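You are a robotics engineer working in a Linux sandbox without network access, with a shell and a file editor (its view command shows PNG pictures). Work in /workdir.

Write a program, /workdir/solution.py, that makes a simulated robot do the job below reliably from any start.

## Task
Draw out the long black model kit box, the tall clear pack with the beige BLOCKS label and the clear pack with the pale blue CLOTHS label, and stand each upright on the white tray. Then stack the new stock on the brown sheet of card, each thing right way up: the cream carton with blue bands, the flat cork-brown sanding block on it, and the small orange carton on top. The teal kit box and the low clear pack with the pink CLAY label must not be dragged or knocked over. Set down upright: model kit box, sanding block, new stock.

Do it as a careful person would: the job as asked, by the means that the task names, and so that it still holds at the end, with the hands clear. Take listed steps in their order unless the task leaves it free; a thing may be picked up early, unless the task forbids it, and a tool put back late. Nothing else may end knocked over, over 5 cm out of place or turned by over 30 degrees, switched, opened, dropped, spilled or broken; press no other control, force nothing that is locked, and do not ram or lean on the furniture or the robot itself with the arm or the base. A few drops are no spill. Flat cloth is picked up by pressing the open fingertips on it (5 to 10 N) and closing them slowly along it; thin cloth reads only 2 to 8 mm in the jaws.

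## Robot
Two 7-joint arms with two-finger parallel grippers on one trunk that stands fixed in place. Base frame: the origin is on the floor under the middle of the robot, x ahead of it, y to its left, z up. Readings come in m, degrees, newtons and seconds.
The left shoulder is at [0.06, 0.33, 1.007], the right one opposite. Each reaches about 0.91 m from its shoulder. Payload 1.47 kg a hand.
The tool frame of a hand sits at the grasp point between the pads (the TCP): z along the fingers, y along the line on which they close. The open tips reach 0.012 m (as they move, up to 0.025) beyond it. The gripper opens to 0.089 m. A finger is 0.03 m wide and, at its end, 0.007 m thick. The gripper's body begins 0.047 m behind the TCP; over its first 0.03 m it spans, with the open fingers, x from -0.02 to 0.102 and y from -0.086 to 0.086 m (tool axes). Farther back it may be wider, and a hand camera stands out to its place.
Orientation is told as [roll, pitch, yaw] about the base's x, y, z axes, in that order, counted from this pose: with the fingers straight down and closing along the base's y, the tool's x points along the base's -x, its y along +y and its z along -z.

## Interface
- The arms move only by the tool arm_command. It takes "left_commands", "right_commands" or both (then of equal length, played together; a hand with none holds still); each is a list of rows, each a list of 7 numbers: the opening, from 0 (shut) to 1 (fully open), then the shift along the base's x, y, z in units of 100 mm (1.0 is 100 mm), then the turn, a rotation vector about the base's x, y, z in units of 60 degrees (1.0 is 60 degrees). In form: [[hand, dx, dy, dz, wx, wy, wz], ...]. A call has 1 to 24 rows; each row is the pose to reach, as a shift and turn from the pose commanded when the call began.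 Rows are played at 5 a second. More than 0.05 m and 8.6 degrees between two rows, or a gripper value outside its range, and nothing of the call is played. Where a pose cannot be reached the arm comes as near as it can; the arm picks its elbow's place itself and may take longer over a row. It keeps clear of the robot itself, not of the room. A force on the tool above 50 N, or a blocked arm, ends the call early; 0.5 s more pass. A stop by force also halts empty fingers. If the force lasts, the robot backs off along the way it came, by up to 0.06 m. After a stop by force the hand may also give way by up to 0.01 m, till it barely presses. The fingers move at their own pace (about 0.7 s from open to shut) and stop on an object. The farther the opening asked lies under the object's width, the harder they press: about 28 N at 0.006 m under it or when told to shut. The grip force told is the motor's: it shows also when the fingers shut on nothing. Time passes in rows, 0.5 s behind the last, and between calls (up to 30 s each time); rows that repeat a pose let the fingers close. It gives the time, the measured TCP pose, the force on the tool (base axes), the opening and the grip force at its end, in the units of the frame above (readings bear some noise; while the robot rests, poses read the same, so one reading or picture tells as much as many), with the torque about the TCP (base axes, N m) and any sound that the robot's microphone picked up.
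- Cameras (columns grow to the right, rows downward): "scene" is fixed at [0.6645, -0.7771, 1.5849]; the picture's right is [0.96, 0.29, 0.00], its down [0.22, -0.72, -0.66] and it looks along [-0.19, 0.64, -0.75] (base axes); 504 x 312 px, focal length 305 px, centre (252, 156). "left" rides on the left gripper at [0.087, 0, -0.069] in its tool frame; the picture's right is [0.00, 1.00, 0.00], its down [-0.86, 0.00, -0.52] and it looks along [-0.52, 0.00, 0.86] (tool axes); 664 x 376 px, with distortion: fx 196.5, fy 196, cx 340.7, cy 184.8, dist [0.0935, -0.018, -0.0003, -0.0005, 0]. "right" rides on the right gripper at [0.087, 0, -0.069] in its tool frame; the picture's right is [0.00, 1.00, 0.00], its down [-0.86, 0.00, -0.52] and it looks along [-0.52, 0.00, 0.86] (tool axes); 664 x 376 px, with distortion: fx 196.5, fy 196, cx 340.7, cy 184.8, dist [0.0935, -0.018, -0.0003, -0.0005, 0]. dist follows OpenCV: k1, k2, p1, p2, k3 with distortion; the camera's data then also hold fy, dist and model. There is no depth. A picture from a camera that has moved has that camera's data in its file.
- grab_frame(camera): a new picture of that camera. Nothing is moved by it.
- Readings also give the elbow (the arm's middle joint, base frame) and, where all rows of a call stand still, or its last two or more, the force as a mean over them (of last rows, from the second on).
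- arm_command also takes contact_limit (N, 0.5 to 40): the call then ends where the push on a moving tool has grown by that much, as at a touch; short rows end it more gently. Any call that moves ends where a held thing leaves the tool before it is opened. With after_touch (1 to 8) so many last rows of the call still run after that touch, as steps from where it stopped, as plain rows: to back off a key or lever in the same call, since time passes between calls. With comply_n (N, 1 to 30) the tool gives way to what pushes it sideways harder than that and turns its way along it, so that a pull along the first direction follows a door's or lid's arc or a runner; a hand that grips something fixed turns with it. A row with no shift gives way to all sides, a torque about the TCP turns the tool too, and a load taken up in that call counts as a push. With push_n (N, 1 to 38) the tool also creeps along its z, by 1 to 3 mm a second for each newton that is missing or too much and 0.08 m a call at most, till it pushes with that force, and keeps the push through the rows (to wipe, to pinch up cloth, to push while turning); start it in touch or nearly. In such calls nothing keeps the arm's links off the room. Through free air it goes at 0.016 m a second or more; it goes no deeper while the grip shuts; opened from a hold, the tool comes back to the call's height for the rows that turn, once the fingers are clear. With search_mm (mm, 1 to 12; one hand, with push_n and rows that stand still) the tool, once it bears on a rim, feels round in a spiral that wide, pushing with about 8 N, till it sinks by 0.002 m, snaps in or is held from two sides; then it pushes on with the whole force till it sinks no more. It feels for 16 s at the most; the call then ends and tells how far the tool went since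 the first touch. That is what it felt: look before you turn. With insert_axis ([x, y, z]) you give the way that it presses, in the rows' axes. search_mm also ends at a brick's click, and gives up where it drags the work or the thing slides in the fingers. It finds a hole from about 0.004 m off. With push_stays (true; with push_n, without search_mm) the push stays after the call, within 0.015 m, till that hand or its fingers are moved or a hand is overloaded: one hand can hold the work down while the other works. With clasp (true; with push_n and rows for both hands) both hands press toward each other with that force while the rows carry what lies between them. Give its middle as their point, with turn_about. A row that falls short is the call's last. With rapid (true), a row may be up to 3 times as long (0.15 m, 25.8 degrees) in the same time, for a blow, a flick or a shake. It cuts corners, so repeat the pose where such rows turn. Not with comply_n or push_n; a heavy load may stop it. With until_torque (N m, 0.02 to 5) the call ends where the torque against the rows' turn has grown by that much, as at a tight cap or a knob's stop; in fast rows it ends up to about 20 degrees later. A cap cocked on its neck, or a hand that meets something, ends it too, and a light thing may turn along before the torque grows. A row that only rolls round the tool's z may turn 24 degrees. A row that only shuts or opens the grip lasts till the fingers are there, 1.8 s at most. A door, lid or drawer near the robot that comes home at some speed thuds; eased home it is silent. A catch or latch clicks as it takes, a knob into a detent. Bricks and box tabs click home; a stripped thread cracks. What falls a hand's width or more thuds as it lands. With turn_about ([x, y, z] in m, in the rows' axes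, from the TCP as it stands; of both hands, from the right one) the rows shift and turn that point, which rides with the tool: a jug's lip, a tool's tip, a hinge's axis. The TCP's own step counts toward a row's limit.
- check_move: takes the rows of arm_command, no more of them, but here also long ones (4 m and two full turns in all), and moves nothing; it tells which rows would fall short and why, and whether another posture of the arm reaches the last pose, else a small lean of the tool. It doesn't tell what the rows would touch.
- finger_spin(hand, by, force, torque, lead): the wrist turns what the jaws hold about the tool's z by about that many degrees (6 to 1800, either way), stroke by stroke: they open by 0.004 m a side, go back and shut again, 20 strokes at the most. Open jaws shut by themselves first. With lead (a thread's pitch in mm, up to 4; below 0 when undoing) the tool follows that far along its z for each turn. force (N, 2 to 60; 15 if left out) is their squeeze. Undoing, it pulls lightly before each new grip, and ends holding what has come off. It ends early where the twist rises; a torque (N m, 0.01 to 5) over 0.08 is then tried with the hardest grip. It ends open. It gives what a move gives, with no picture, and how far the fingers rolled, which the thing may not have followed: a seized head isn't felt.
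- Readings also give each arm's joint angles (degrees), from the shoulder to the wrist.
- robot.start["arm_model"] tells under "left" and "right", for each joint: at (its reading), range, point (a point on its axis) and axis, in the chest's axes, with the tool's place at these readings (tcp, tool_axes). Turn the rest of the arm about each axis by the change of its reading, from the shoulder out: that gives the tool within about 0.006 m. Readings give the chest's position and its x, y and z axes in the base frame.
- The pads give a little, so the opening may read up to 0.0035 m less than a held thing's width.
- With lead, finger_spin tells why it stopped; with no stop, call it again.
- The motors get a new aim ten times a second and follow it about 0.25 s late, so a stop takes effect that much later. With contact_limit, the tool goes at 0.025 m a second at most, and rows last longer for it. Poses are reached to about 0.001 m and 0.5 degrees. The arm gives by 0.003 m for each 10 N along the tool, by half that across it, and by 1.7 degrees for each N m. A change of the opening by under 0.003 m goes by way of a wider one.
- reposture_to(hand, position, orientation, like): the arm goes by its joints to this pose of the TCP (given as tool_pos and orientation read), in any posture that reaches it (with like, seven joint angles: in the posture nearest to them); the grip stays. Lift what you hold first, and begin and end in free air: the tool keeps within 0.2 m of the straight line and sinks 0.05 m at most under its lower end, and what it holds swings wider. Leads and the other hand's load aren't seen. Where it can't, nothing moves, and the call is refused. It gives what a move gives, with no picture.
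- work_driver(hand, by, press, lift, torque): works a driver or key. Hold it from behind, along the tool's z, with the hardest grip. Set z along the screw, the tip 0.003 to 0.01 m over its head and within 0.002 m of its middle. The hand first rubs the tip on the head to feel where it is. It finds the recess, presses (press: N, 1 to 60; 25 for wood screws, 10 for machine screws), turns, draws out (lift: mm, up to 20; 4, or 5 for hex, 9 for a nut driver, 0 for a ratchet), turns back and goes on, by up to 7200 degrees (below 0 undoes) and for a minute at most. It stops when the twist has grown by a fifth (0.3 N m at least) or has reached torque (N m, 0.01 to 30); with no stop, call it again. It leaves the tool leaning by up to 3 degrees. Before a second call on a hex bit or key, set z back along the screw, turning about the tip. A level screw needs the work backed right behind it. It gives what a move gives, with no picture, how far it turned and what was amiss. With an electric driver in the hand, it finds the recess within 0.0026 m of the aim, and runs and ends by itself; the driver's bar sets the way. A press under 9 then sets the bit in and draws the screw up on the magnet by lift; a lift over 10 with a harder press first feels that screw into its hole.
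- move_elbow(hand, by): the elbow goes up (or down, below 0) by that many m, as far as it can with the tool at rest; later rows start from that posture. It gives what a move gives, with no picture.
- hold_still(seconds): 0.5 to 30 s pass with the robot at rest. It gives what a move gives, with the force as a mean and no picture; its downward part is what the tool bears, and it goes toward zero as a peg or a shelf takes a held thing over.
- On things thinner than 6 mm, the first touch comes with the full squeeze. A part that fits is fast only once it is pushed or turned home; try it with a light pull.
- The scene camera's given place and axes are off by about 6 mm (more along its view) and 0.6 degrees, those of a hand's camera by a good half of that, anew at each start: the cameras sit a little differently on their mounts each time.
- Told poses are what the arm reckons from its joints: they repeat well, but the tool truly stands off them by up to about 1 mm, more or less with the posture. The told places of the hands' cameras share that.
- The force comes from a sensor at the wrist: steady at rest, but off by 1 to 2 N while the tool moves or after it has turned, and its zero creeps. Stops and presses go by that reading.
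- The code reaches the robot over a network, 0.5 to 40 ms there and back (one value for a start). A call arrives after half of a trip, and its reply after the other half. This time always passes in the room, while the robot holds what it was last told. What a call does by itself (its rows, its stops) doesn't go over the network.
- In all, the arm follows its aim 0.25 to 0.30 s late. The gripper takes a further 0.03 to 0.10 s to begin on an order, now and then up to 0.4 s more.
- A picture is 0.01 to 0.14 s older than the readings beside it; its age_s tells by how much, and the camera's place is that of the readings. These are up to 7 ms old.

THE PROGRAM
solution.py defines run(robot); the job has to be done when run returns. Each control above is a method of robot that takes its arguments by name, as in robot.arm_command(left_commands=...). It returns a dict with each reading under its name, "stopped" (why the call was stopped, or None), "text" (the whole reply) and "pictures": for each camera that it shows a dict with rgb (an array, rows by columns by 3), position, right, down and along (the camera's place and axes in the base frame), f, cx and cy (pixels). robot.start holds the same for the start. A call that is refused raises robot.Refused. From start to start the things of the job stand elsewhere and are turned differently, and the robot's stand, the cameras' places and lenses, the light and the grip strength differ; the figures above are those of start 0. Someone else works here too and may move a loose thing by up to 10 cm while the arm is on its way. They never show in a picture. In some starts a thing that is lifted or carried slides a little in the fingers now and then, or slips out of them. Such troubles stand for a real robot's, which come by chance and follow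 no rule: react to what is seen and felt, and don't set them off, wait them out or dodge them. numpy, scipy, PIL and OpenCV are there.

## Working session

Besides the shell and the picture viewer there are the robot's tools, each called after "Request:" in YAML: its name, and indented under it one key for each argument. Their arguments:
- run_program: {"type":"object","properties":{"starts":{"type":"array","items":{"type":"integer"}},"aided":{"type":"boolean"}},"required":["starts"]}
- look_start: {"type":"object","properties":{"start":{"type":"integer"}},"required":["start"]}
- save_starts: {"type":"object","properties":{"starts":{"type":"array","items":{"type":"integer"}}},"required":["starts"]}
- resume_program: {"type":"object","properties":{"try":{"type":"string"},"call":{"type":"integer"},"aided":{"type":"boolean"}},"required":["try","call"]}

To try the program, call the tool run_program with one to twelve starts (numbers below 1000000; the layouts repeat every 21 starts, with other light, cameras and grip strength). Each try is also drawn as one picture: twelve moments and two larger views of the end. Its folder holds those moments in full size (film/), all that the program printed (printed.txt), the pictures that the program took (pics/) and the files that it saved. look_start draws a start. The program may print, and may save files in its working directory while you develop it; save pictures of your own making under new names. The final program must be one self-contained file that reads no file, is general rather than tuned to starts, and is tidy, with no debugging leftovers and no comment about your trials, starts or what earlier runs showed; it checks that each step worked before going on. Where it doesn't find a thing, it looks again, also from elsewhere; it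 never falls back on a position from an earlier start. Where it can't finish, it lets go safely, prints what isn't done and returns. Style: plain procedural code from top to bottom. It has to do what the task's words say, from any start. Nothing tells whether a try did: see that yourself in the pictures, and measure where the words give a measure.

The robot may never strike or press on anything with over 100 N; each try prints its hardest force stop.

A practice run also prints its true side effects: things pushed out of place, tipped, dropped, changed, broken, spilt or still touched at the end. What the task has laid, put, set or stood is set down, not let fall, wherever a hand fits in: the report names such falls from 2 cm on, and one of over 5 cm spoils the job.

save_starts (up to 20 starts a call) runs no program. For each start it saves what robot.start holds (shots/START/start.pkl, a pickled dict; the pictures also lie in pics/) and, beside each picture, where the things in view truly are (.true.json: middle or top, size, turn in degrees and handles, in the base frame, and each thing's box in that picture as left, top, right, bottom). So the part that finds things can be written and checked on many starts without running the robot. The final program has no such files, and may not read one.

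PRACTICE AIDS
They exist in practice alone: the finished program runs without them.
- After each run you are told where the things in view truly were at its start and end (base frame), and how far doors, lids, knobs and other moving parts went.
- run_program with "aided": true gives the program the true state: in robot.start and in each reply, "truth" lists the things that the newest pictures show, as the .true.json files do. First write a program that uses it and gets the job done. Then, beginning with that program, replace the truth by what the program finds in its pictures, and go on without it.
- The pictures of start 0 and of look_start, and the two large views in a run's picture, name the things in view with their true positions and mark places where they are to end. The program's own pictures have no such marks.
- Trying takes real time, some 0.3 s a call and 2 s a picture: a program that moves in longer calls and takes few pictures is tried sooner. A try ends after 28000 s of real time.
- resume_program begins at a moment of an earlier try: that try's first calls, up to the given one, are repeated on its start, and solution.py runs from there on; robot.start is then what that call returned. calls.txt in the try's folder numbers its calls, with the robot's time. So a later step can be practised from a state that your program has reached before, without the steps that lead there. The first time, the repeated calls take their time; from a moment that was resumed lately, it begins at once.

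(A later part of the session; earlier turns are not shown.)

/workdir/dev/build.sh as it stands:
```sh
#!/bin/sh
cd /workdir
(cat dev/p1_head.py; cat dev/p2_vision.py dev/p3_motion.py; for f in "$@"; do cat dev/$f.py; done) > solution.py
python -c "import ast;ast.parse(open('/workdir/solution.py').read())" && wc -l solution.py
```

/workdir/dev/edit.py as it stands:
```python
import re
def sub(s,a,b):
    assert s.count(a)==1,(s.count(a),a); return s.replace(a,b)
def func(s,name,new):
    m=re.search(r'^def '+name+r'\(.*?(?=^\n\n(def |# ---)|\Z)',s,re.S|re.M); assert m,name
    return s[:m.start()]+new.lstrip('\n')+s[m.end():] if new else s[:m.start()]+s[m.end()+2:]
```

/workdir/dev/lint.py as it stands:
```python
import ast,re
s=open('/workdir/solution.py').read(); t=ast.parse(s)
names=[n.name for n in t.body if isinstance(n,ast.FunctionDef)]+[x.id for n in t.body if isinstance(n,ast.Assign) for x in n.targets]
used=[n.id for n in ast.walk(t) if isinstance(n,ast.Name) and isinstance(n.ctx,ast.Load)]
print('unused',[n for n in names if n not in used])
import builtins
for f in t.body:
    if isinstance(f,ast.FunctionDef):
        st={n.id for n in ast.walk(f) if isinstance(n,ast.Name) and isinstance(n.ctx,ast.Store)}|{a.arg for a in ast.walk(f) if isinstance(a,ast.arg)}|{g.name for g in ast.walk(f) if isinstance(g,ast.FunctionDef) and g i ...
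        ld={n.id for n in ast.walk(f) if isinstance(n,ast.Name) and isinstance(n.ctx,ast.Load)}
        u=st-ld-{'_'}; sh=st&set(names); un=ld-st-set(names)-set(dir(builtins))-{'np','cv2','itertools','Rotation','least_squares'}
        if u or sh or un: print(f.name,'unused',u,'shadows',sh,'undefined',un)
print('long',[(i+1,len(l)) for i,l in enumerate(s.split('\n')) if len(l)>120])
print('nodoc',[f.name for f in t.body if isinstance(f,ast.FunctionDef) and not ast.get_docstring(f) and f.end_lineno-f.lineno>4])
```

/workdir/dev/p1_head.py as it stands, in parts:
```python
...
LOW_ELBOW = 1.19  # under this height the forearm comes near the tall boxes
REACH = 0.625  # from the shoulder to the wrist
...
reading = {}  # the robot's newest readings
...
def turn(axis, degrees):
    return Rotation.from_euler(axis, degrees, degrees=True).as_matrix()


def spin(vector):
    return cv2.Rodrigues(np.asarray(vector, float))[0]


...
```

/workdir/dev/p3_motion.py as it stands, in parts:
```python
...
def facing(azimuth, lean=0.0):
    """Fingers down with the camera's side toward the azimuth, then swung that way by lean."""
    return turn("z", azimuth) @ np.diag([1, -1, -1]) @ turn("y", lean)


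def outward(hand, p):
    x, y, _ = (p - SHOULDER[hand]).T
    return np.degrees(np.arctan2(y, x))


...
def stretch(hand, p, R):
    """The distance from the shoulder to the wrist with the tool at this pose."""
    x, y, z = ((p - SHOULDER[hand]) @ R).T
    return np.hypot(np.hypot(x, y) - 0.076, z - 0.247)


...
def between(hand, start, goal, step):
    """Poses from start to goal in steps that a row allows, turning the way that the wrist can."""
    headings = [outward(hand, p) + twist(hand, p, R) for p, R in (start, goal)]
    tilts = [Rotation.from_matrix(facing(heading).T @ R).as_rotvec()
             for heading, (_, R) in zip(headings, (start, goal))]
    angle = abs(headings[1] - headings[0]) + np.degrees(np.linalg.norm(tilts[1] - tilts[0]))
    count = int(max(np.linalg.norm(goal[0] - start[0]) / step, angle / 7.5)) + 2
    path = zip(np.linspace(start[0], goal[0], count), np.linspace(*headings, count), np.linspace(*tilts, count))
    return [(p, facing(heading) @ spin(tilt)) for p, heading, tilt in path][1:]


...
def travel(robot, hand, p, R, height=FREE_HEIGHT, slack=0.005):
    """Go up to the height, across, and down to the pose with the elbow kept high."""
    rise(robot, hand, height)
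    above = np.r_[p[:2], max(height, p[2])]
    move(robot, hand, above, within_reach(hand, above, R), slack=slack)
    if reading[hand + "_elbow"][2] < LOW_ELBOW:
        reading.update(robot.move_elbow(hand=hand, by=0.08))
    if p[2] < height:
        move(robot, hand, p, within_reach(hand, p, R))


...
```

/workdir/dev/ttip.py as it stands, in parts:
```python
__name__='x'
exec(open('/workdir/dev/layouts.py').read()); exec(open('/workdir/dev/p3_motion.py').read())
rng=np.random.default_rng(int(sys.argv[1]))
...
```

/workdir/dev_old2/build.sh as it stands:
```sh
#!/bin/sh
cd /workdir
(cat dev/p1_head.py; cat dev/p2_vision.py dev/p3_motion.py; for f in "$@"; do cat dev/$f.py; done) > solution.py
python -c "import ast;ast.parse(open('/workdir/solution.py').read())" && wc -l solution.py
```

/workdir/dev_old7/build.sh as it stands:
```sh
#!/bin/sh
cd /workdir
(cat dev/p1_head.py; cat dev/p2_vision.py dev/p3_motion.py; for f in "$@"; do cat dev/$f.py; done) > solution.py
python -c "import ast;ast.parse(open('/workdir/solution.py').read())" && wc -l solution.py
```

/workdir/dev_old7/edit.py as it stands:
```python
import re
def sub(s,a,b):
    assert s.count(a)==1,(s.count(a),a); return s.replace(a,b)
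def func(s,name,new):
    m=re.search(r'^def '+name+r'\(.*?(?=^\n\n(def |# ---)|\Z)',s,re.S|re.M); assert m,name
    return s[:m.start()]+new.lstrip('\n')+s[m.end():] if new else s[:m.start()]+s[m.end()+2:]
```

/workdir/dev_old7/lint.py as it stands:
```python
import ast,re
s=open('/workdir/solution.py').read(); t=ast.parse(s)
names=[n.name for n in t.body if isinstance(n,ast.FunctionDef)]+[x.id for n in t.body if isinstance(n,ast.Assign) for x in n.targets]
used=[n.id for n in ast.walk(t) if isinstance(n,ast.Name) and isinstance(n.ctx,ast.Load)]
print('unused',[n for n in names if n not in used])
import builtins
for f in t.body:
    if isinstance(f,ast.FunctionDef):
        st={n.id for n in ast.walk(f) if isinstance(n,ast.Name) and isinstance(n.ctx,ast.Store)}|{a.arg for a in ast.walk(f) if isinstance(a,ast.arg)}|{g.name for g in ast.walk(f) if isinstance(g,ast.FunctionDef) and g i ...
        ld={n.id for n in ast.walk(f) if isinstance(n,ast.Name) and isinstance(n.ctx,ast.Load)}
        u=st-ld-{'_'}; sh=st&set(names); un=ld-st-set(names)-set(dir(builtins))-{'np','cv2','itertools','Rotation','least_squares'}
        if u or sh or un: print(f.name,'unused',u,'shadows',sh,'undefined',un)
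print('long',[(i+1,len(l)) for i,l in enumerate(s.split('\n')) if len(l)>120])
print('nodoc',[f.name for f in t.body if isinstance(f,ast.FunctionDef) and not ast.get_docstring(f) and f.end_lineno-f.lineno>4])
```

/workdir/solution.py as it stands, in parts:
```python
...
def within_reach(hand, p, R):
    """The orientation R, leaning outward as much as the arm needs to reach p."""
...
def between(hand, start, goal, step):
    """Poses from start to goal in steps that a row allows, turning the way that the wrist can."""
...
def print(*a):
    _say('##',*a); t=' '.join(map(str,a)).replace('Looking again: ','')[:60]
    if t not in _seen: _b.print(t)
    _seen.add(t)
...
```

```bash
cd /workdir && grep -v "^      G \|^      V \|^      W \| shot " runs/042_start414/log.txt | cut -c1-260 | sed -n 75,260p
```

```text
    64 137.7 r [0.5015, -0.0362, 0.913] [-0.2, 43.0, -154.9] F [0.1, 0.8, -1.5] [-0.08, 0.01, -0.06] g 0.0547 15.4 
      T blocks [0.534, -0.02, 0.872] 25.0 43 inhand [-1.0, -1.0, 55.0] est [-1.0, 0.0, 55.0]
    65 138.6 r [0.5018, -0.0362, 0.9132] [-0.1, 43.0, -154.9] F [-0.1, 0.6, -0.4] [-0.05, -0.05, -0.07] g 0.0744 0.0 
      T blocks [0.492, -0.033, 0.844] 18.0 90
    66 140.6 r [0.5011, -0.0364, 0.9922] [-0.1, 42.8, -155.3] F [-0.2, 0.4, -0.5] [-0.02, -0.08, -0.06] g 0.0744 0.1 
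    67 141.7 r [0.5015, -0.0359, 1.0597] [-0.1, 42.8, -155.3] F [0.0, 0.8, -0.3] [-0.07, -0.04, -0.08] g 0.0744 0.1 
    68 144.5 r [0.5013, -0.0364, 1.06] [0.0, 0.1, -179.9] F [0.2, 0.1, -0.2] [-0.02, 0.03, 0.0] g 0.0744 0.0 
## Looking again: leaned
 review
    69 146.2 r [0.3651, 0.066, 1.0698] [-0.2, 17.9, -175.1] F [0.0, 0.4, -0.3] [-0.05, -0.02, -0.02] g 0.0744 0.0 
    71 147.9 r [0.4559, -0.0582, 1.0704] [0.1, 17.9, -154.8] F [-0.2, 0.4, -0.2] [-0.04, -0.04, -0.02] g 0.0744 0.2 
    73 149.6 r [0.4925, -0.2057, 1.0701] [0.0, 18.0, -135.2] F [0.0, 0.3, -0.4] [-0.02, -0.02, -0.02] g 0.0744 0.1 
      U blocks [0.95, 0.32, 0.0] true tilt 90
advance blocks
 slide_clear blocks
    75 162.4 r [0.4921, -0.0333, 1.0598] [0.1, 0.2, 109.0] F [-0.1, 0.0, -0.4] [0.01, -0.02, 0.0] g 0.0445 0.0 
    76 164.0 r [0.4928, -0.0338, 0.937] [-0.2, 0.0, 108.5] F [0.1, 0.3, -0.1] [-0.05, 0.01, 0.0] g 0.0445 0.0 
    78 168.0 r [0.4929, -0.0333, 0.9077] [-0.1, 0.0, 109.0] F [0.1, 0.3, 0.2] [-0.02, 0.02, 0.01] g 0.0445 0.1 stopped in row 10 (right hand): the force on the tool changed by as much as
    79 168.9 r [0.4934, -0.033, 0.9076] [-0.1, 0.0, 108.7] F [-0.5, -1.7, 7.5] [-0.13, 0.21, 0.12] g 0.0451 2.0 
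    80 171.3 r [0.531, -0.019, 0.908] [-0.2, 0.0, 108.6] F [-0.6, 0.2, 5.7] [-0.07, 0.09, 0.0] g 0.0448 1.0 
      T blocks [0.53, -0.018, 0.844] 18.0 90
   review
    81 172.8 r [0.5299, -0.0199, 1.0561] [0.0, 0.0, 109.0] F [-0.1, 0.0, -0.2] [0.0, -0.01, 0.0] g 0.0445 0.0 
    82 176.2 r [0.3839, 0.0769, 1.069] [0.1, 17.6, -175.0] F [-0.3, 0.0, -0.1] [0.0, -0.04, 0.0] g 0.0445 0.0 
    84 177.9 r [0.4737, -0.0454, 1.0705] [0.1, 18.2, -155.4] F [-0.4, 0.3, -0.4] [-0.03, -0.08, -0.02] g 0.0445 0.1 
    86 179.5 r [0.5096, -0.1937, 1.0699] [0.0, 18.3, -134.8] F [-0.3, 0.1, -0.1] [0.01, -0.04, 0.0] g 0.0445 0.0 
      U blocks [0.95, 0.32, 0.0] true tilt 90
advance blocks
 grasp blocks
    88 183.2 r [0.5247, -0.0265, 1.0601] [0.3, -0.3, -161.5] F [-0.1, -0.2, -0.1] [0.02, -0.02, 0.0] g 0.0744 0.1 
    89 184.8 r [0.5231, -0.0272, 0.9387] [-0.3, -0.1, -161.6] F [-0.2, -0.3, -0.1] [0.05, -0.02, 0.01] g 0.0744 0.1 
    91 187.1 r [0.5249, -0.0274, 0.9194] [0.1, 0.2, -161.6] F [-0.2, 0.3, -0.1] [-0.04, -0.03, 0.01] g 0.0744 0.1 
    92 191.2 r [0.5241, -0.0278, 0.8538] [-0.3, 0.0, -161.5] F [0.2, -0.5, 0.2] [0.08, 0.04, 0.01] g 0.0744 0.1 
    94 192.5 r [0.5242, -0.0273, 0.8543] [-0.4, 0.0, -161.5] F [-0.2, 0.3, 1.0] [0.11, 0.04, 0.01] g 0.0547 3.6 
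      T blocks [0.532, -0.024, 0.844] 19.0 90
    95 193.6 r [0.5244, -0.0274, 0.8543] [-0.4, 0.1, -161.5] F [-0.3, -0.6, 5.0] [-0.09, 0.3, 0.01] g 0.0547 15.9 
 set_aside
      R [0.6, -0.03, 0.844] [[0.0, 0.0, -1.0], [0.95, 0.32, 0.0], [0.32, -0.95, 0.0]]
  put_down
    96 195.4 r [0.5242, -0.0257, 0.8623] [-0.4, 0.0, -161.5] F [0.1, -0.4, -1.2] [0.05, 0.03, -0.01] g 0.0547 15.7 
      T blocks [0.532, -0.023, 0.852] 19.0 90 inhand [8.0, -0.0, 10.0] est [9.0, -0.0, 10.0]
    97 197.8 r [0.5238, -0.0257, 1.0389] [-0.4, 0.0, -161.5] F [0.1, -0.4, -1.1] [0.06, 0.02, 0.0] g 0.0547 16.2 
      T blocks [0.532, -0.022, 1.029] 19.0 90 inhand [9.0, -1.0, 10.0] est [9.0, -0.0, 10.0]
    98 201.1 r [0.5983, -0.0223, 1.0403] [0.3, -0.2, 108.3] F [0.1, -0.7, -1.1] [0.11, 0.01, 0.0] g 0.0547 15.1 
      T blocks [0.601, -0.03, 1.03] -72.0 90 inhand [8.0, -0.0, 10.0] est [9.0, -0.0, 10.0]
    99 202.9 r [0.5971, -0.0222, 0.9378] [0.0, 0.0, 108.3] F [0.0, -0.7, -0.9] [0.12, 0.0, 0.0] g 0.0547 15.7 
      T blocks [0.599, -0.03, 0.927] -72.0 90 inhand [8.0, 1.0, 11.0] est [9.0, -0.0, 10.0]
   lower
    100 208.2 r [0.5985, -0.0218, 0.8546] [-0.4, 0.0, 108.3] F [0.3, 0.1, 0.0] [-0.02, -0.04, 0.02] g 0.0547 15.6 stopped in row 24 (right hand): the force on the tool changed by as much as
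      T blocks [0.601, -0.03, 0.844] -72.0 90 inhand [9.0, 0.0, 11.0] est [9.0, -0.0, 10.0]
   release
    101 209.5 r [0.5985, -0.0218, 0.8546] [-0.4, 0.0, 108.3] F [0.0, 0.1, 0.0] [-0.01, 0.0, 0.01] g 0.0744 0.0 
    102 211.5 r [0.5985, -0.0215, 0.9389] [-0.4, 0.0, 108.3] F [0.0, 0.3, -0.6] [-0.04, 0.0, 0.0] g 0.0744 0.1 
   review
    103 213.1 r [0.5981, -0.0219, 1.0606] [-0.4, 0.0, 108.3] F [-0.3, 0.5, -0.5] [-0.07, -0.04, 0.0] g 0.0744 0.1 
    104 216.4 r [0.4652, 0.0719, 1.0695] [0.0, 18.0, -175.2] F [0.0, 0.5, -0.2] [-0.07, -0.01, -0.02] g 0.0744 0.1 
    106 218.1 r [0.5549, -0.052, 1.0696] [0.1, 18.0, -154.7] F [0.3, 0.2, -0.2] [-0.03, 0.04, 0.0] g 0.0744 0.1 
    108 219.7 r [0.5908, -0.2002, 1.0705] [0.2, 18.0, -135.0] F [0.0, 0.4, -0.6] [-0.05, -0.02, -0.01] g 0.0744 0.1 
      U blocks [0.31, -0.95, 0.0] true tilt 90
advance blocks
 grasp blocks
    110 225.3 r [0.6135, -0.0638, 1.0596] [0.1, 44.9, -71.5] F [0.5, 0.5, -0.5] [-0.01, 0.07, 0.06] g 0.0744 0.1 
    111 226.8 r [0.6138, -0.0644, 0.9393] [-0.4, 45.1, -72.2] F [0.5, 0.4, -0.5] [0.0, 0.07, 0.06] g 0.0744 0.0 
    113 228.0 r [0.6137, -0.0637, 0.9189] [0.2, 44.9, -71.6] F [0.0, 0.3, -0.8] [0.04, 0.02, 0.01] g 0.0744 0.1 
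    114 231.4 r [0.614, -0.0638, 0.8716] [0.5, 44.8, -71.5] F [-0.9, 0.3, 1.2] [-0.06, -0.08, 0.02] g 0.0744 0.1 stopped in row 14 (right hand): the force on the tool changed by as much as
## Looking again: the fingers met something on their way round the BLOCKS pack
 review
    115 233.1 r [0.6142, -0.0642, 1.0599] [0.3, 44.8, -71.7] F [0.4, 0.2, 0.4] [-0.07, 0.04, 0.05] g 0.0744 0.0 
    116 237.5 r [0.4662, 0.0727, 1.0699] [-0.5, 18.3, -174.9] F [-0.1, -0.1, 0.2] [0.02, 0.01, 0.01] g 0.0744 0.0 
    118 239.1 r [0.5577, -0.0513, 1.0697] [0.2, 18.1, -155.0] F [0.3, -0.1, 0.1] [0.01, 0.04, 0.01] g 0.0744 0.0 
    120 240.9 r [0.5934, -0.1992, 1.0704] [-0.2, 17.7, -135.1] F [0.1, 0.0, 0.2] [0.0, 0.03, 0.01] g 0.0744 0.1 
      U blocks [-0.31, 0.95, 0.0] true tilt 90
advance blocks
 slide_clear blocks
    122 245.2 r [0.6155, -0.0244, 1.0599] [-0.3, 3.2, -161.8] F [-0.1, -0.5, 0.4] [0.07, -0.01, 0.02] g 0.0445 0.1 
    123 246.7 r [0.6157, -0.026, 0.937] [0.1, -0.1, -161.5] F [-0.1, -0.2, 0.5] [0.03, -0.01, 0.01] g 0.0445 0.1 
    125 250.3 r [0.6159, -0.0257, 0.908] [0.0, 0.0, -161.6] F [-0.1, 0.0, 0.5] [0.01, -0.04, -0.01] g 0.0445 0.0 stopped in row 10 (right hand): the force on the tool changed by as much as
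    126 251.2 r [0.6164, -0.0253, 0.908] [0.0, 0.1, -162.0] F [-1.8, -1.2, 6.8] [-0.05, 0.11, 0.02] g 0.0448 0.5 
    127 253.4 r [0.5854, -0.0352, 0.908] [-0.2, 0.2, -161.5] F [2.6, 0.8, 6.5] [-0.1, -0.02, 0.02] g 0.0448 0.6 
      T blocks [0.571, -0.039, 0.844] -71.0 90
   review
    128 255.0 r [0.5824, -0.0363, 1.055] [-0.3, -0.2, -161.6] F [-0.3, -0.2, -0.5] [0.02, -0.04, -0.01] g 0.0445 0.0 
    129 255.9 r [0.5856, -0.035, 1.0591] [0.0, 0.4, -161.6] F [-0.1, -0.2, -0.1] [0.02, -0.01, 0.0] g 0.0445 0.1 
    130 257.7 r [0.4422, 0.0643, 1.0706] [-0.1, 17.9, -174.9] F [-0.3, -0.2, -0.1] [0.02, -0.06, 0.0] g 0.0445 0.1 
    132 259.4 r [0.5339, -0.0591, 1.0701] [0.2, 17.9, -154.9] F [-0.4, -0.3, -0.1] [0.04, -0.06, 0.0] g 0.0445 0.1 
    134 261.2 r [0.5699, -0.2072, 1.0696] [-0.1, 18.2, -135.2] F [-0.4, -0.2, 0.0] [0.02, -0.05, -0.02] g 0.0445 0.1 
      U blocks [0.32, -0.95, 0.0] true tilt 90
advance blocks
 grasp blocks
    136 266.6 r [0.5917, -0.0797, 1.0597] [0.0, 44.9, -71.3] F [-0.3, 0.3, -0.5] [0.0, -0.01, -0.02] g 0.0744 0.0 
    137 268.1 r [0.5901, -0.0797, 0.939] [-0.1, 45.0, -71.4] F [0.1, 0.3, -0.2] [-0.01, 0.01, 0.01] g 0.0744 0.2 
    139 269.5 r [0.5922, -0.0799, 0.9188] [-0.1, 44.9, -71.4] F [0.0, 0.3, -0.5] [0.0, 0.01, 0.0] g 0.0744 0.0 
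    140 273.8 r [0.5913, -0.0795, 0.8475] [-0.1, 44.9, -71.4] F [0.1, 0.3, 0.2] [-0.06, 0.0, 0.02] g 0.0744 0.1 
    142 275.5 r [0.5915, -0.0795, 0.8479] [0.3, 45.0, -71.1] F [-0.2, -0.1, 0.4] [0.0, -0.04, -0.01] g 0.0563 6.4 
      T blocks [0.574, -0.035, 0.844] -69.0 90
    143 276.4 r [0.5915, -0.0795, 0.848] [0.3, 45.0, -71.1] F [-0.2, 0.1, 0.3] [-0.04, -0.04, -0.03] g 0.0563 18.2 
 set_aside
      R [0.6, -0.031, 0.859] [[-0.55, 0.83, -0.0], [-0.83, -0.55, 0.0], [0.0, 0.0, 1.0]]
  put_down
    144 279.6 r [0.5998, -0.0817, 0.8555] [0.3, 44.9, -71.1] F [-0.5, 0.1, -1.2] [-0.07, -0.08, -0.05] g 0.0563 18.6 
      T blocks [0.583, -0.037, 0.851] -69.0 90 inhand [31.0, -2.0, 37.0] est [29.0, -0.0, 34.0]
    145 282.2 r [0.5989, -0.0815, 1.0765] [0.3, 44.9, -71.1] F [-0.7, -0.1, -1.5] [-0.03, -0.09, -0.08] g 0.0563 17.9 
      T blocks [0.582, -0.037, 1.072] -69.0 90 inhand [31.0, -2.0, 37.0] est [29.0, -0.0, 34.0]
    146 287.3 r [0.5995, -0.0543, 1.0747] [-3.7, -9.0, -169.4] F [-0.6, -0.9, -0.7] [0.12, -0.09, -0.03] g 0.0563 18.3  ('right hand out of reach, approached as far as the arm can', 'row 22 (row 22: the arm is stretched; short by 0.004 m and 7.0 degrees)')
      T blocks [0.622, -0.046, 1.034] 191.0 144 inhand [30.0, -2.0, 37.0] est [29.0, -0.0, 34.0]
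    147 288.1 r [0.5986, -0.0551, 1.0744] [-4.0, -9.4, -170.3] F [-0.3, -0.7, -0.6] [0.09, -0.04, -0.01] g 0.0563 18.4  ('right hand out of reach, approached as far as the arm can', 'row 1 (row 1: the arm is stretched; short by 0.002 m and 4.0 degrees)')
    148 288.8 r [0.5986, -0.0547, 1.0734] [-4.0, -9.5, -171.1] F [-0.8, -0.8, -0.8] [0.1, -0.11, -0.02] g 0.056 18.5  ('right hand out of reach, approached as far as the arm can', 'row 1 (row 1: the arm is stretched; short by 0.002 m and 4.0 degrees)')
## Looking again: the right hand fell short of its goal
 review
    149 290.4 r [0.5983, -0.0555, 1.1683] [-9.4, 7.3, -170.8] F [-0.3, -0.5, -1.0] [0.06, -0.01, -0.01] g 0.056 18.3 
      T blocks [0.631, -0.042, 1.137] 192.0 127 inhand [30.0, -2.0, 36.0] est [29.0, -0.0, 34.0]
    150 292.6 r [0.4627, 0.0483, 1.1788] [-0.2, 18.2, -175.3] F [0.0, -0.4, -0.7] [0.04, 0.07, 0.02] g 0.056 18.1 
      T blocks [0.502, 0.053, 1.154] 187.0 117 inhand [30.0, -1.0, 36.0] est [29.0, -0.0, 34.0]
    152 294.8 r [0.5541, -0.0768, 1.1784] [-0.1, 17.8, -155.1] F [-0.5, -0.4, -0.7] [0.02, -0.02, 0.01] g 0.056 18.4 
      T blocks [0.589, -0.058, 1.153] 207.0 117 inhand [30.0, -2.0, 36.0] est [29.0, -0.0, 34.0]
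    154 297.1 r [0.5886, -0.2238, 1.1781] [0.1, 18.3, -134.9] F [-0.5, 0.1, -0.5] [-0.07, -0.02, -0.02] g 0.056 17.8 
      T blocks [0.616, -0.194, 1.153] 227.0 117 inhand [31.0, -2.0, 37.0] est [29.0, -0.0, 34.0]
advance blocks
 set_aside
      R [0.601, -0.039, 0.859] [[-0.55, 0.83, -0.0], [-0.83, -0.55, 0.0], [0.0, 0.0, 1.0]]
  put_down
    156 301.3 r [0.5891, -0.2242, 1.1863] [0.1, 18.3, -134.9] F [-0.5, 0.0, -0.8] [-0.05, -0.03, -0.02] g 0.056 18.1 
      T blocks [0.616, -0.195, 1.162] 227.0 117 inhand [30.0, -2.0, 36.0] est [29.0, -0.0, 34.0]
    157 303.8 r [0.5937, -0.1486, 1.1396] [-1.0, -7.8, -175.9] F [-0.3, -0.7, -1.4] [0.09, -0.03, -0.01] g 0.056 18.3  ('right hand out of reach, approached as far as the arm can', 'row 10 (row 10: the arm is stretched; short by 0.008 m and 5.0 degrees)')
      T blocks [0.618, -0.145, 1.1] 185.0 143 inhand [30.0, -1.0, 36.0] est [29.0, -0.0, 34.0]
    158 304.6 r [0.5931, -0.1486, 1.1389] [-1.2, -8.2, -176.6] F [-0.2, -0.6, -0.9] [0.08, -0.02, -0.01] g 0.056 17.9  ('right hand out of reach, approached as far as the arm can', 'row 1 (row 1: the arm is stretched; short by 0.008 m and 5.0 degrees)')
## Looking again: the right hand fell short of its goal
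 review
    159 305.8 r [0.5932, -0.1479, 1.1664] [-4.2, 3.2, -176.5] F [-0.2, -0.2, -0.9] [0.02, -0.01, 0.0] g 0.056 18.2 
      T blocks [0.625, -0.142, 1.132] 185.0 132 inhand [30.0, -1.0, 36.0] est [29.0, -0.0, 34.0]
    160 308.0 r [0.4685, -0.0325, 1.1767] [-0.1, 17.9, 178.9] F [-0.4, -0.5, -1.1] [0.07, -0.01, 0.02] g 0.056 17.7 
      T blocks [0.508, -0.032, 1.152] 181.0 117 inhand [30.0, -1.0, 36.0] est [29.0, -0.0, 34.0]
    162 310.2 r [0.5461, -0.1651, 1.1772] [-0.2, 18.3, -161.4] F [-0.7, -0.4, -0.8] [0.02, -0.04, 0.01] g 0.056 18.0 
      T blocks [0.583, -0.151, 1.152] 201.0 117 inhand [30.0, -1.0, 36.0] est [29.0, -0.0, 34.0]
    164 312.5 r [0.5662, -0.3163, 1.1762] [0.1, 17.8, -141.3] F [-0.5, -0.2, -1.0] [-0.02, -0.03, -0.01] g 0.056 18.1 
      T blocks [0.596, -0.29, 1.151] 221.0 118 inhand [30.0, -2.0, 36.0] est [29.0, -0.0, 34.0]
advance blocks
 set_aside
      R [0.6, -0.039, 0.859] [[-0.55, 0.83, -0.0], [-0.83, -0.55, 0.0], [0.0, 0.0, 1.0]]
  put_down
    166 319.2 r [0.5658, -0.3161, 1.1845] [0.1, 17.8, -141.3] F [-0.3, -0.5, -0.9] [0.03, -0.01, 0.01] g 0.056 18.0 
      T blocks [0.596, -0.29, 1.16] 221.0 118 inhand [30.0, -2.0, 36.0] est [29.0, -0.0, 34.0]
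    167 322.0 r [0.5809, -0.1919, 1.1776] [-8.0, -9.2, 179.4] F [-0.3, -0.4, -0.5] [0.04, -0.04, -0.01] g 0.056 17.6  ('right hand out of reach, approached as far as the arm can', 'row 11 (row 11: joint 1 at its end (1 is at the shoulder); short by 0.013 m and
      T blocks [0.605, -0.186, 1.138] 179.0 143 inhand [30.0, -1.0, 36.0] est [29.0, -0.0, 34.0]
    168 322.7 r [0.5803, -0.1895, 1.1768] [-8.4, -9.6, 178.5] F [-0.4, -0.6, -0.7] [0.07, -0.04, -0.02] g 0.056 17.7  ('right hand out of reach, approached as far as the arm can', 'row 1 (row 1: joint 1 at its end (1 is at the shoulder); short by 0.01 m and 4.
      T blocks [0.604, -0.183, 1.137] 178.0 144 inhand [30.0, -2.0, 36.0] est [29.0, -0.0, 34.0]
## Looking again: the right hand fell short of its goal
 review
    169 325.8 r [0.4644, -0.0649, 1.1791] [-0.2, 17.9, 175.2] F [-0.1, -0.1, -0.7] [0.03, 0.04, 0.01] g 0.056 18.1 
      T blocks [0.504, -0.066, 1.154] 177.0 117 inhand [30.0, -2.0, 36.0] est [29.0, -0.0, 34.0]
    171 328.2 r [0.5317, -0.2024, 1.1798] [0.3, 17.9, -164.9] F [-0.6, -0.3, -0.7] [0.02, -0.03, 0.0] g 0.056 18.0 
      T blocks [0.569, -0.191, 1.155] 197.0 117 inhand [29.0, -1.0, 36.0] est [29.0, -0.0, 34.0]
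    173 330.6 r [0.5418, -0.3554, 1.1795] [0.0, 18.1, -144.9] F [-0.4, -0.1, -1.0] [-0.03, -0.02, 0.0] g 0.056 17.4 
      T blocks [0.573, -0.331, 1.155] 217.0 117 inhand [30.0, -2.0, 36.0] est [29.0, -0.0, 34.0]
advance blocks
 set_aside
      R [0.6, -0.039, 0.859] [[-0.55, 0.83, -0.0], [-0.83, -0.55, 0.0], [0.0, 0.0, 1.0]]
  put_down
    175 337.2 r [0.5417, -0.3551, 1.188] [0.0, 18.1, -144.9] F [-0.4, 0.0, -0.9] [-0.03, -0.02, -0.01] g 0.056 17.6 
      T blocks [0.573, -0.331, 1.164] 217.0 117 inhand [30.0, -2.0, 35.0] est [29.0, -0.0, 34.0]
    176 340.3 r [0.5734, -0.1844, 1.1781] [-10.5, -14.1, 170.1] F [-0.4, -0.3, -0.6] [0.02, -0.07, -0.02] g 0.056 18.2  ('right hand out of reach, approached as far as the arm can', 'row 12 (row 12: joint 1 at its end (1 is at the shoulder); short by 0.009 m a
      T blocks [0.595, -0.18, 1.137] 168.0 148 inhand [30.0, -2.0, 36.0] est [29.0, -0.0, 34.0]
    177 341.9 r [0.5734, -0.1789, 1.1779] [-11.4, -15.3, 168.4] F [-0.3, -0.3, -0.7] [0.02, -0.04, -0.01] g 0.056 17.3  ('right hand out of reach, approached as far as the arm can', 'row 1 (row 1: joint 1 at its end (1 is at the shoulder); short by 0.008 m and
      T blocks [0.594, -0.174, 1.137] 166.0 148 inhand [29.0, -2.0, 35.0] est [29.0, -0.0, 34.0]
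## Looking again: the right hand fell short of its goal
 review
    178 344.3 r [0.4541, -0.0571, 1.1817] [0.0, 18.0, 176.3] F [-0.3, -0.4, -0.6] [0.05, 0.03, 0.02] g 0.056 17.6 
      T blocks [0.493, -0.058, 1.157] 178.0 117 inhand [29.0, -2.0, 36.0] est [29.0, -0.0, 34.0]
    180 346.5 r [0.5251, -0.1933, 1.1813] [0.6, 17.9, -163.5] F [-0.6, 0.1, -0.6] [-0.03, -0.02, -0.01] g 0.056 17.8 
      T blocks [0.563, -0.181, 1.156] 198.0 118 inhand [30.0, -1.0, 36.0] est [29.0, -0.0, 34.0]
    182 348.8 r [0.5394, -0.3456, 1.1824] [-0.3, 18.2, -143.7] F [-0.4, -0.2, -0.7] [-0.03, -0.01, -0.01] g 0.056 17.2 
      T blocks [0.57, -0.321, 1.158] 218.0 117 inhand [30.0, -2.0, 35.0] est [29.0, -0.0, 34.0]
advance blocks
 set_aside
      R [0.6, -0.029, 0.859] [[-0.55, 0.83, -0.0], [-0.83, -0.55, 0.0], [0.0, 0.0, 1.0]]
  put_down
    184 354.2 r [0.5393, -0.3454, 1.1903] [-0.3, 18.2, -143.7] F [-0.8, -0.5, -0.7] [0.02, -0.07, -0.01] g 0.056 17.7 
      T blocks [0.57, -0.321, 1.166] 218.0 117 inhand [30.0, -1.0, 35.0] est [29.0, -0.0, 34.0]
    185 357.2 r [0.5702, -0.1817, 1.1787] [-9.9, -13.4, 172.6] F [-0.4, -0.8, -0.6] [0.1, -0.06, -0.02] g 0.056 17.9  ('right hand out of reach, approached as far as the arm can', 'row 12 (row 12: joint 1 at its end (1 is at the shoulder); short by 0.016 m and
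      T blocks [0.592, -0.177, 1.138] 171.0 147 inhand [30.0, -1.0, 35.0] est [29.0, -0.0, 34.0]
    186 358.1 r [0.5709, -0.1756, 1.1773] [-10.8, -14.5, 170.8] F [-0.3, -0.6, -0.9] [0.04, -0.05, -0.02] g 0.056 17.3  ('right hand out of reach, approached as far as the arm can', 'row 1 (row 1: joint 1 at its end (1 is at the shoulder); short by 0.008 m and
      T blocks [0.592, -0.171, 1.136] 169.0 148 inhand [30.0, -1.0, 36.0] est [29.0, -0.0, 34.0]
## Looking again: the right hand fell short of its goal
 review
    187 360.3 r [0.4501, -0.0549, 1.1817] [0.0, 18.1, 177.1] F [-0.1, -0.1, -0.9] [0.01, 0.04, 0.01] g 0.056 17.4 
      T blocks [0.489, -0.055, 1.157] 179.0 117 inhand [29.0, -2.0, 36.0] est [29.0, -0.0, 34.0]
```

```bash
cd /workdir && python - <<'E'
exec(open('dev/edit.py').read())
s=open('dev/p3_motion.py').read()
s=sub(s,'''    """Poses from start to goal in steps that a row allows, turning the way that the wrist can."""''',
'''    """Poses from start to goal in steps that a row allows, turning the way that the wrist can
    and drawn in toward the shoulder where the arm would be too short on the way."""''')
s=sub(s,'''    return [(p, facing(heading) @ spin(tilt)) for p, heading, tilt in path][1:]
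''','''    poses = [(p, facing(heading) @ spin(tilt)) for p, heading, tilt in path][1:]
    limit = max(REACH + 0.005, stretch(hand, *start), stretch(hand, *goal))
    return [(p - max(stretch(hand, p, R) - limit, 0) * turn("z", outward(hand, p))[:, 0], R) for p, R in poses]
''')
s=sub(s,'''    if reading[hand + "_elbow"][2] < LOW_ELBOW:
        reading.update(robot.move_elbow(hand=hand, by=0.08))
''','''    droop = LOW_ELBOW - reading[hand + "_elbow"][2]
    if droop > 0:
        reading.update(robot.move_elbow(hand=hand, by=0.08 + droop))
''')
open('dev/p3_motion.py','w').write(s)
E
grep -h -A22 "move_elbow" runs/04[0-2]*/log.txt runs/03[7-9]*/log.txt 2>/dev/null | grep -c move_elbow; grep -h "move_elbow" runs/036*/calls.txt | head; grep -c "move_elbow" runs/036*/calls.txt; cat dev/x_lean.py
```

```text
7
runs/036_start321/calls.txt:0
runs/036_start322/calls.txt:0
runs/036_start323/calls.txt:0
runs/036_start324/calls.txt:0
runs/036_start325/calls.txt:0
runs/036_start326/calls.txt:0
runs/036_start327/calls.txt:0
runs/036_start328/calls.txt:0
runs/036_start329/calls.txt:0
runs/036_start330/calls.txt:0
runs/036_start331/calls.txt:0
runs/036_start332/calls.txt:0

_rng=np.random.default_rng(); _todo=set(_rng.choice(['blocks','cloths'],1))|set(_rng.choice(['cream','cork','orange'],2,replace=False))
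_deliver=deliver
def deliver(robot,hand,name):
    if name not in _todo: return _deliver(robot,hand,name)
    _todo.discard(name); old=load[hand]['before']; c=world['card']['p']
    for _ in range(3000):
        edge,tilt,yaw=int(_rng.integers(3)),_rng.uniform(15,75),_rng.uniform(0,360)
        Rb=turn('xz',(tilt,yaw))@np.roll(np.eye(3),edge,0)@turn('z',180*_rng.integers(2))
        box=make_box(name,np.zeros(3),Rb); p,R=tool_pose_for(hand,box)
        if R[2,2]>-.55 or abs(R[2,1])>.72: continue
        pl=level_grid((c[0]-.02,old['p'][1]),(.06,.12),BENCH+.002-bottom(box),.003).reshape(-1,3)
        g=room([CORNERS*box['size']],Rb,pl,solids()); cs=corners(box); foot=cs[np.argsort(cs[:,2])[:2]].mean(0)
        if np.hypot(*foot[:2])<.006: continue
        ax=np.cross(foot,UP); Q=spin(ax/np.linalg.norm(ax)*.1)
        g2=room([CORNERS*box['size']],Q@Rb,pl+foot-Q@foot,solids())
        ok=(g>.001)&(g<.003)&(g2<g-.003)&(stretch(hand,pl+p+.1*UP,R)<REACH)
        for l in(0,.04,.08): ok&=room(hand_parts(load[hand]['gap']),R,pl+p+l*way_up(R),solids()+[ground_under(old)])>.004
        if ok.any():
            box['p']=pl[_rng.choice(np.flatnonzero(ok))]
            if abs(twist(hand,box['p'],R))<120: break
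    else: return _deliver(robot,hand,name)
    box=resting(box); p,R=tool_pose_for(hand,box); draw_away(robot,hand); h=carrying_height(hand,p,R)
    travel(robot,hand,np.r_[p[:2],h],R,h); move(robot,hand,p+.001*UP,R); set_gap(robot,hand,load.pop(hand)['gap'])
    move(robot,hand,p+.08*way_up(R),R,.015); rise(robot,hand,FREE_HEIGHT); move(robot,hand,np.r_[p[:2],FREE_HEIGHT],facing(0))
    fallen.add(name); _ev.append(f"LEAN:{name}:e{edge}:{_T[name]['tilt']}:{min(solids(),key=lambda b:separation(b,box))['name']}")
    raise RuntimeError('leaned')
```

```bash
cd /workdir && dev/build.sh && cat > dev/tbetween.py <<'E'
import sys; sys.path.insert(0,'/workdir')
from solution import *
import solution as S
rng=np.random.default_rng(0); S.reading['right_joint angles']=[0]*7
worst=0; over=[]; n=0; moved=0
while n<4000:
    ends=[]
    for _ in range(2):
        p=np.array([rng.uniform(.35,.66),rng.uniform(-.5,.15),rng.uniform(1.04,1.25)])
        R=within_reach('right',p,facing(outward('right',p)+rng.uniform(-135,135),rng.choice([0,18,45,-45,-20,55,-55])))
        ends.append((p,R))
    n+=1
    for step in (0.025,0.04):
        path=[ends[0]]+between('right',*ends,step)
        d=np.linalg.norm(np.diff([q for q,_ in path],axis=0),axis=1).max(); worst=max(worst,d)
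        moved+=d>0.05
    assert np.allclose(path[-1][0],ends[1][0],atol=1e-6)
    over.append(max(stretch('right',*q) for q in path))
print(worst,moved,np.percentile(over,[50,90,99,100]))
E
python dev/tbetween.py
```

```text
1480 solution.py
0.0403851620152334 0 [0.61889688 0.64558938 0.72905641 0.81996089]
```

```bash
cd /workdir && sed -i 's/^    n+=1/    if max(stretch("right",*e) for e in ends)>REACH: continue\n    n+=1/' dev/tbetween.py && python dev/tbetween.py && dev/build.sh spy x_lean
```

```text
0.0403851620152334 0 [0.6173316  0.6353054  0.65371842 0.67280536]
1586 solution.py
```

```bash
cd /workdir && python - <<'E'
exec(open('dev/edit.py').read())
s=open('dev/p3_motion.py').read()
s=sub(s,'''(p - max(stretch(hand, p, R) - limit, 0) * turn''','''(p - 1.5 * max(stretch(hand, p, R) - limit, 0) * turn''')
open('dev/p3_motion.py','w').write(s)
E
dev/build.sh && python dev/tbetween.py && python dev/lint.py; dev/build.sh spy x_lean
```

```text
1480 solution.py
0.048400886049275865 0 [0.6173316  0.62965065 0.62998706 0.63058867]
unused ['run']
work unused set() shadows set() undefined {'trouble'}
run unused set() shadows set() undefined {'trouble'}
long []
nodoc ['look']
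1586 solution.py
```

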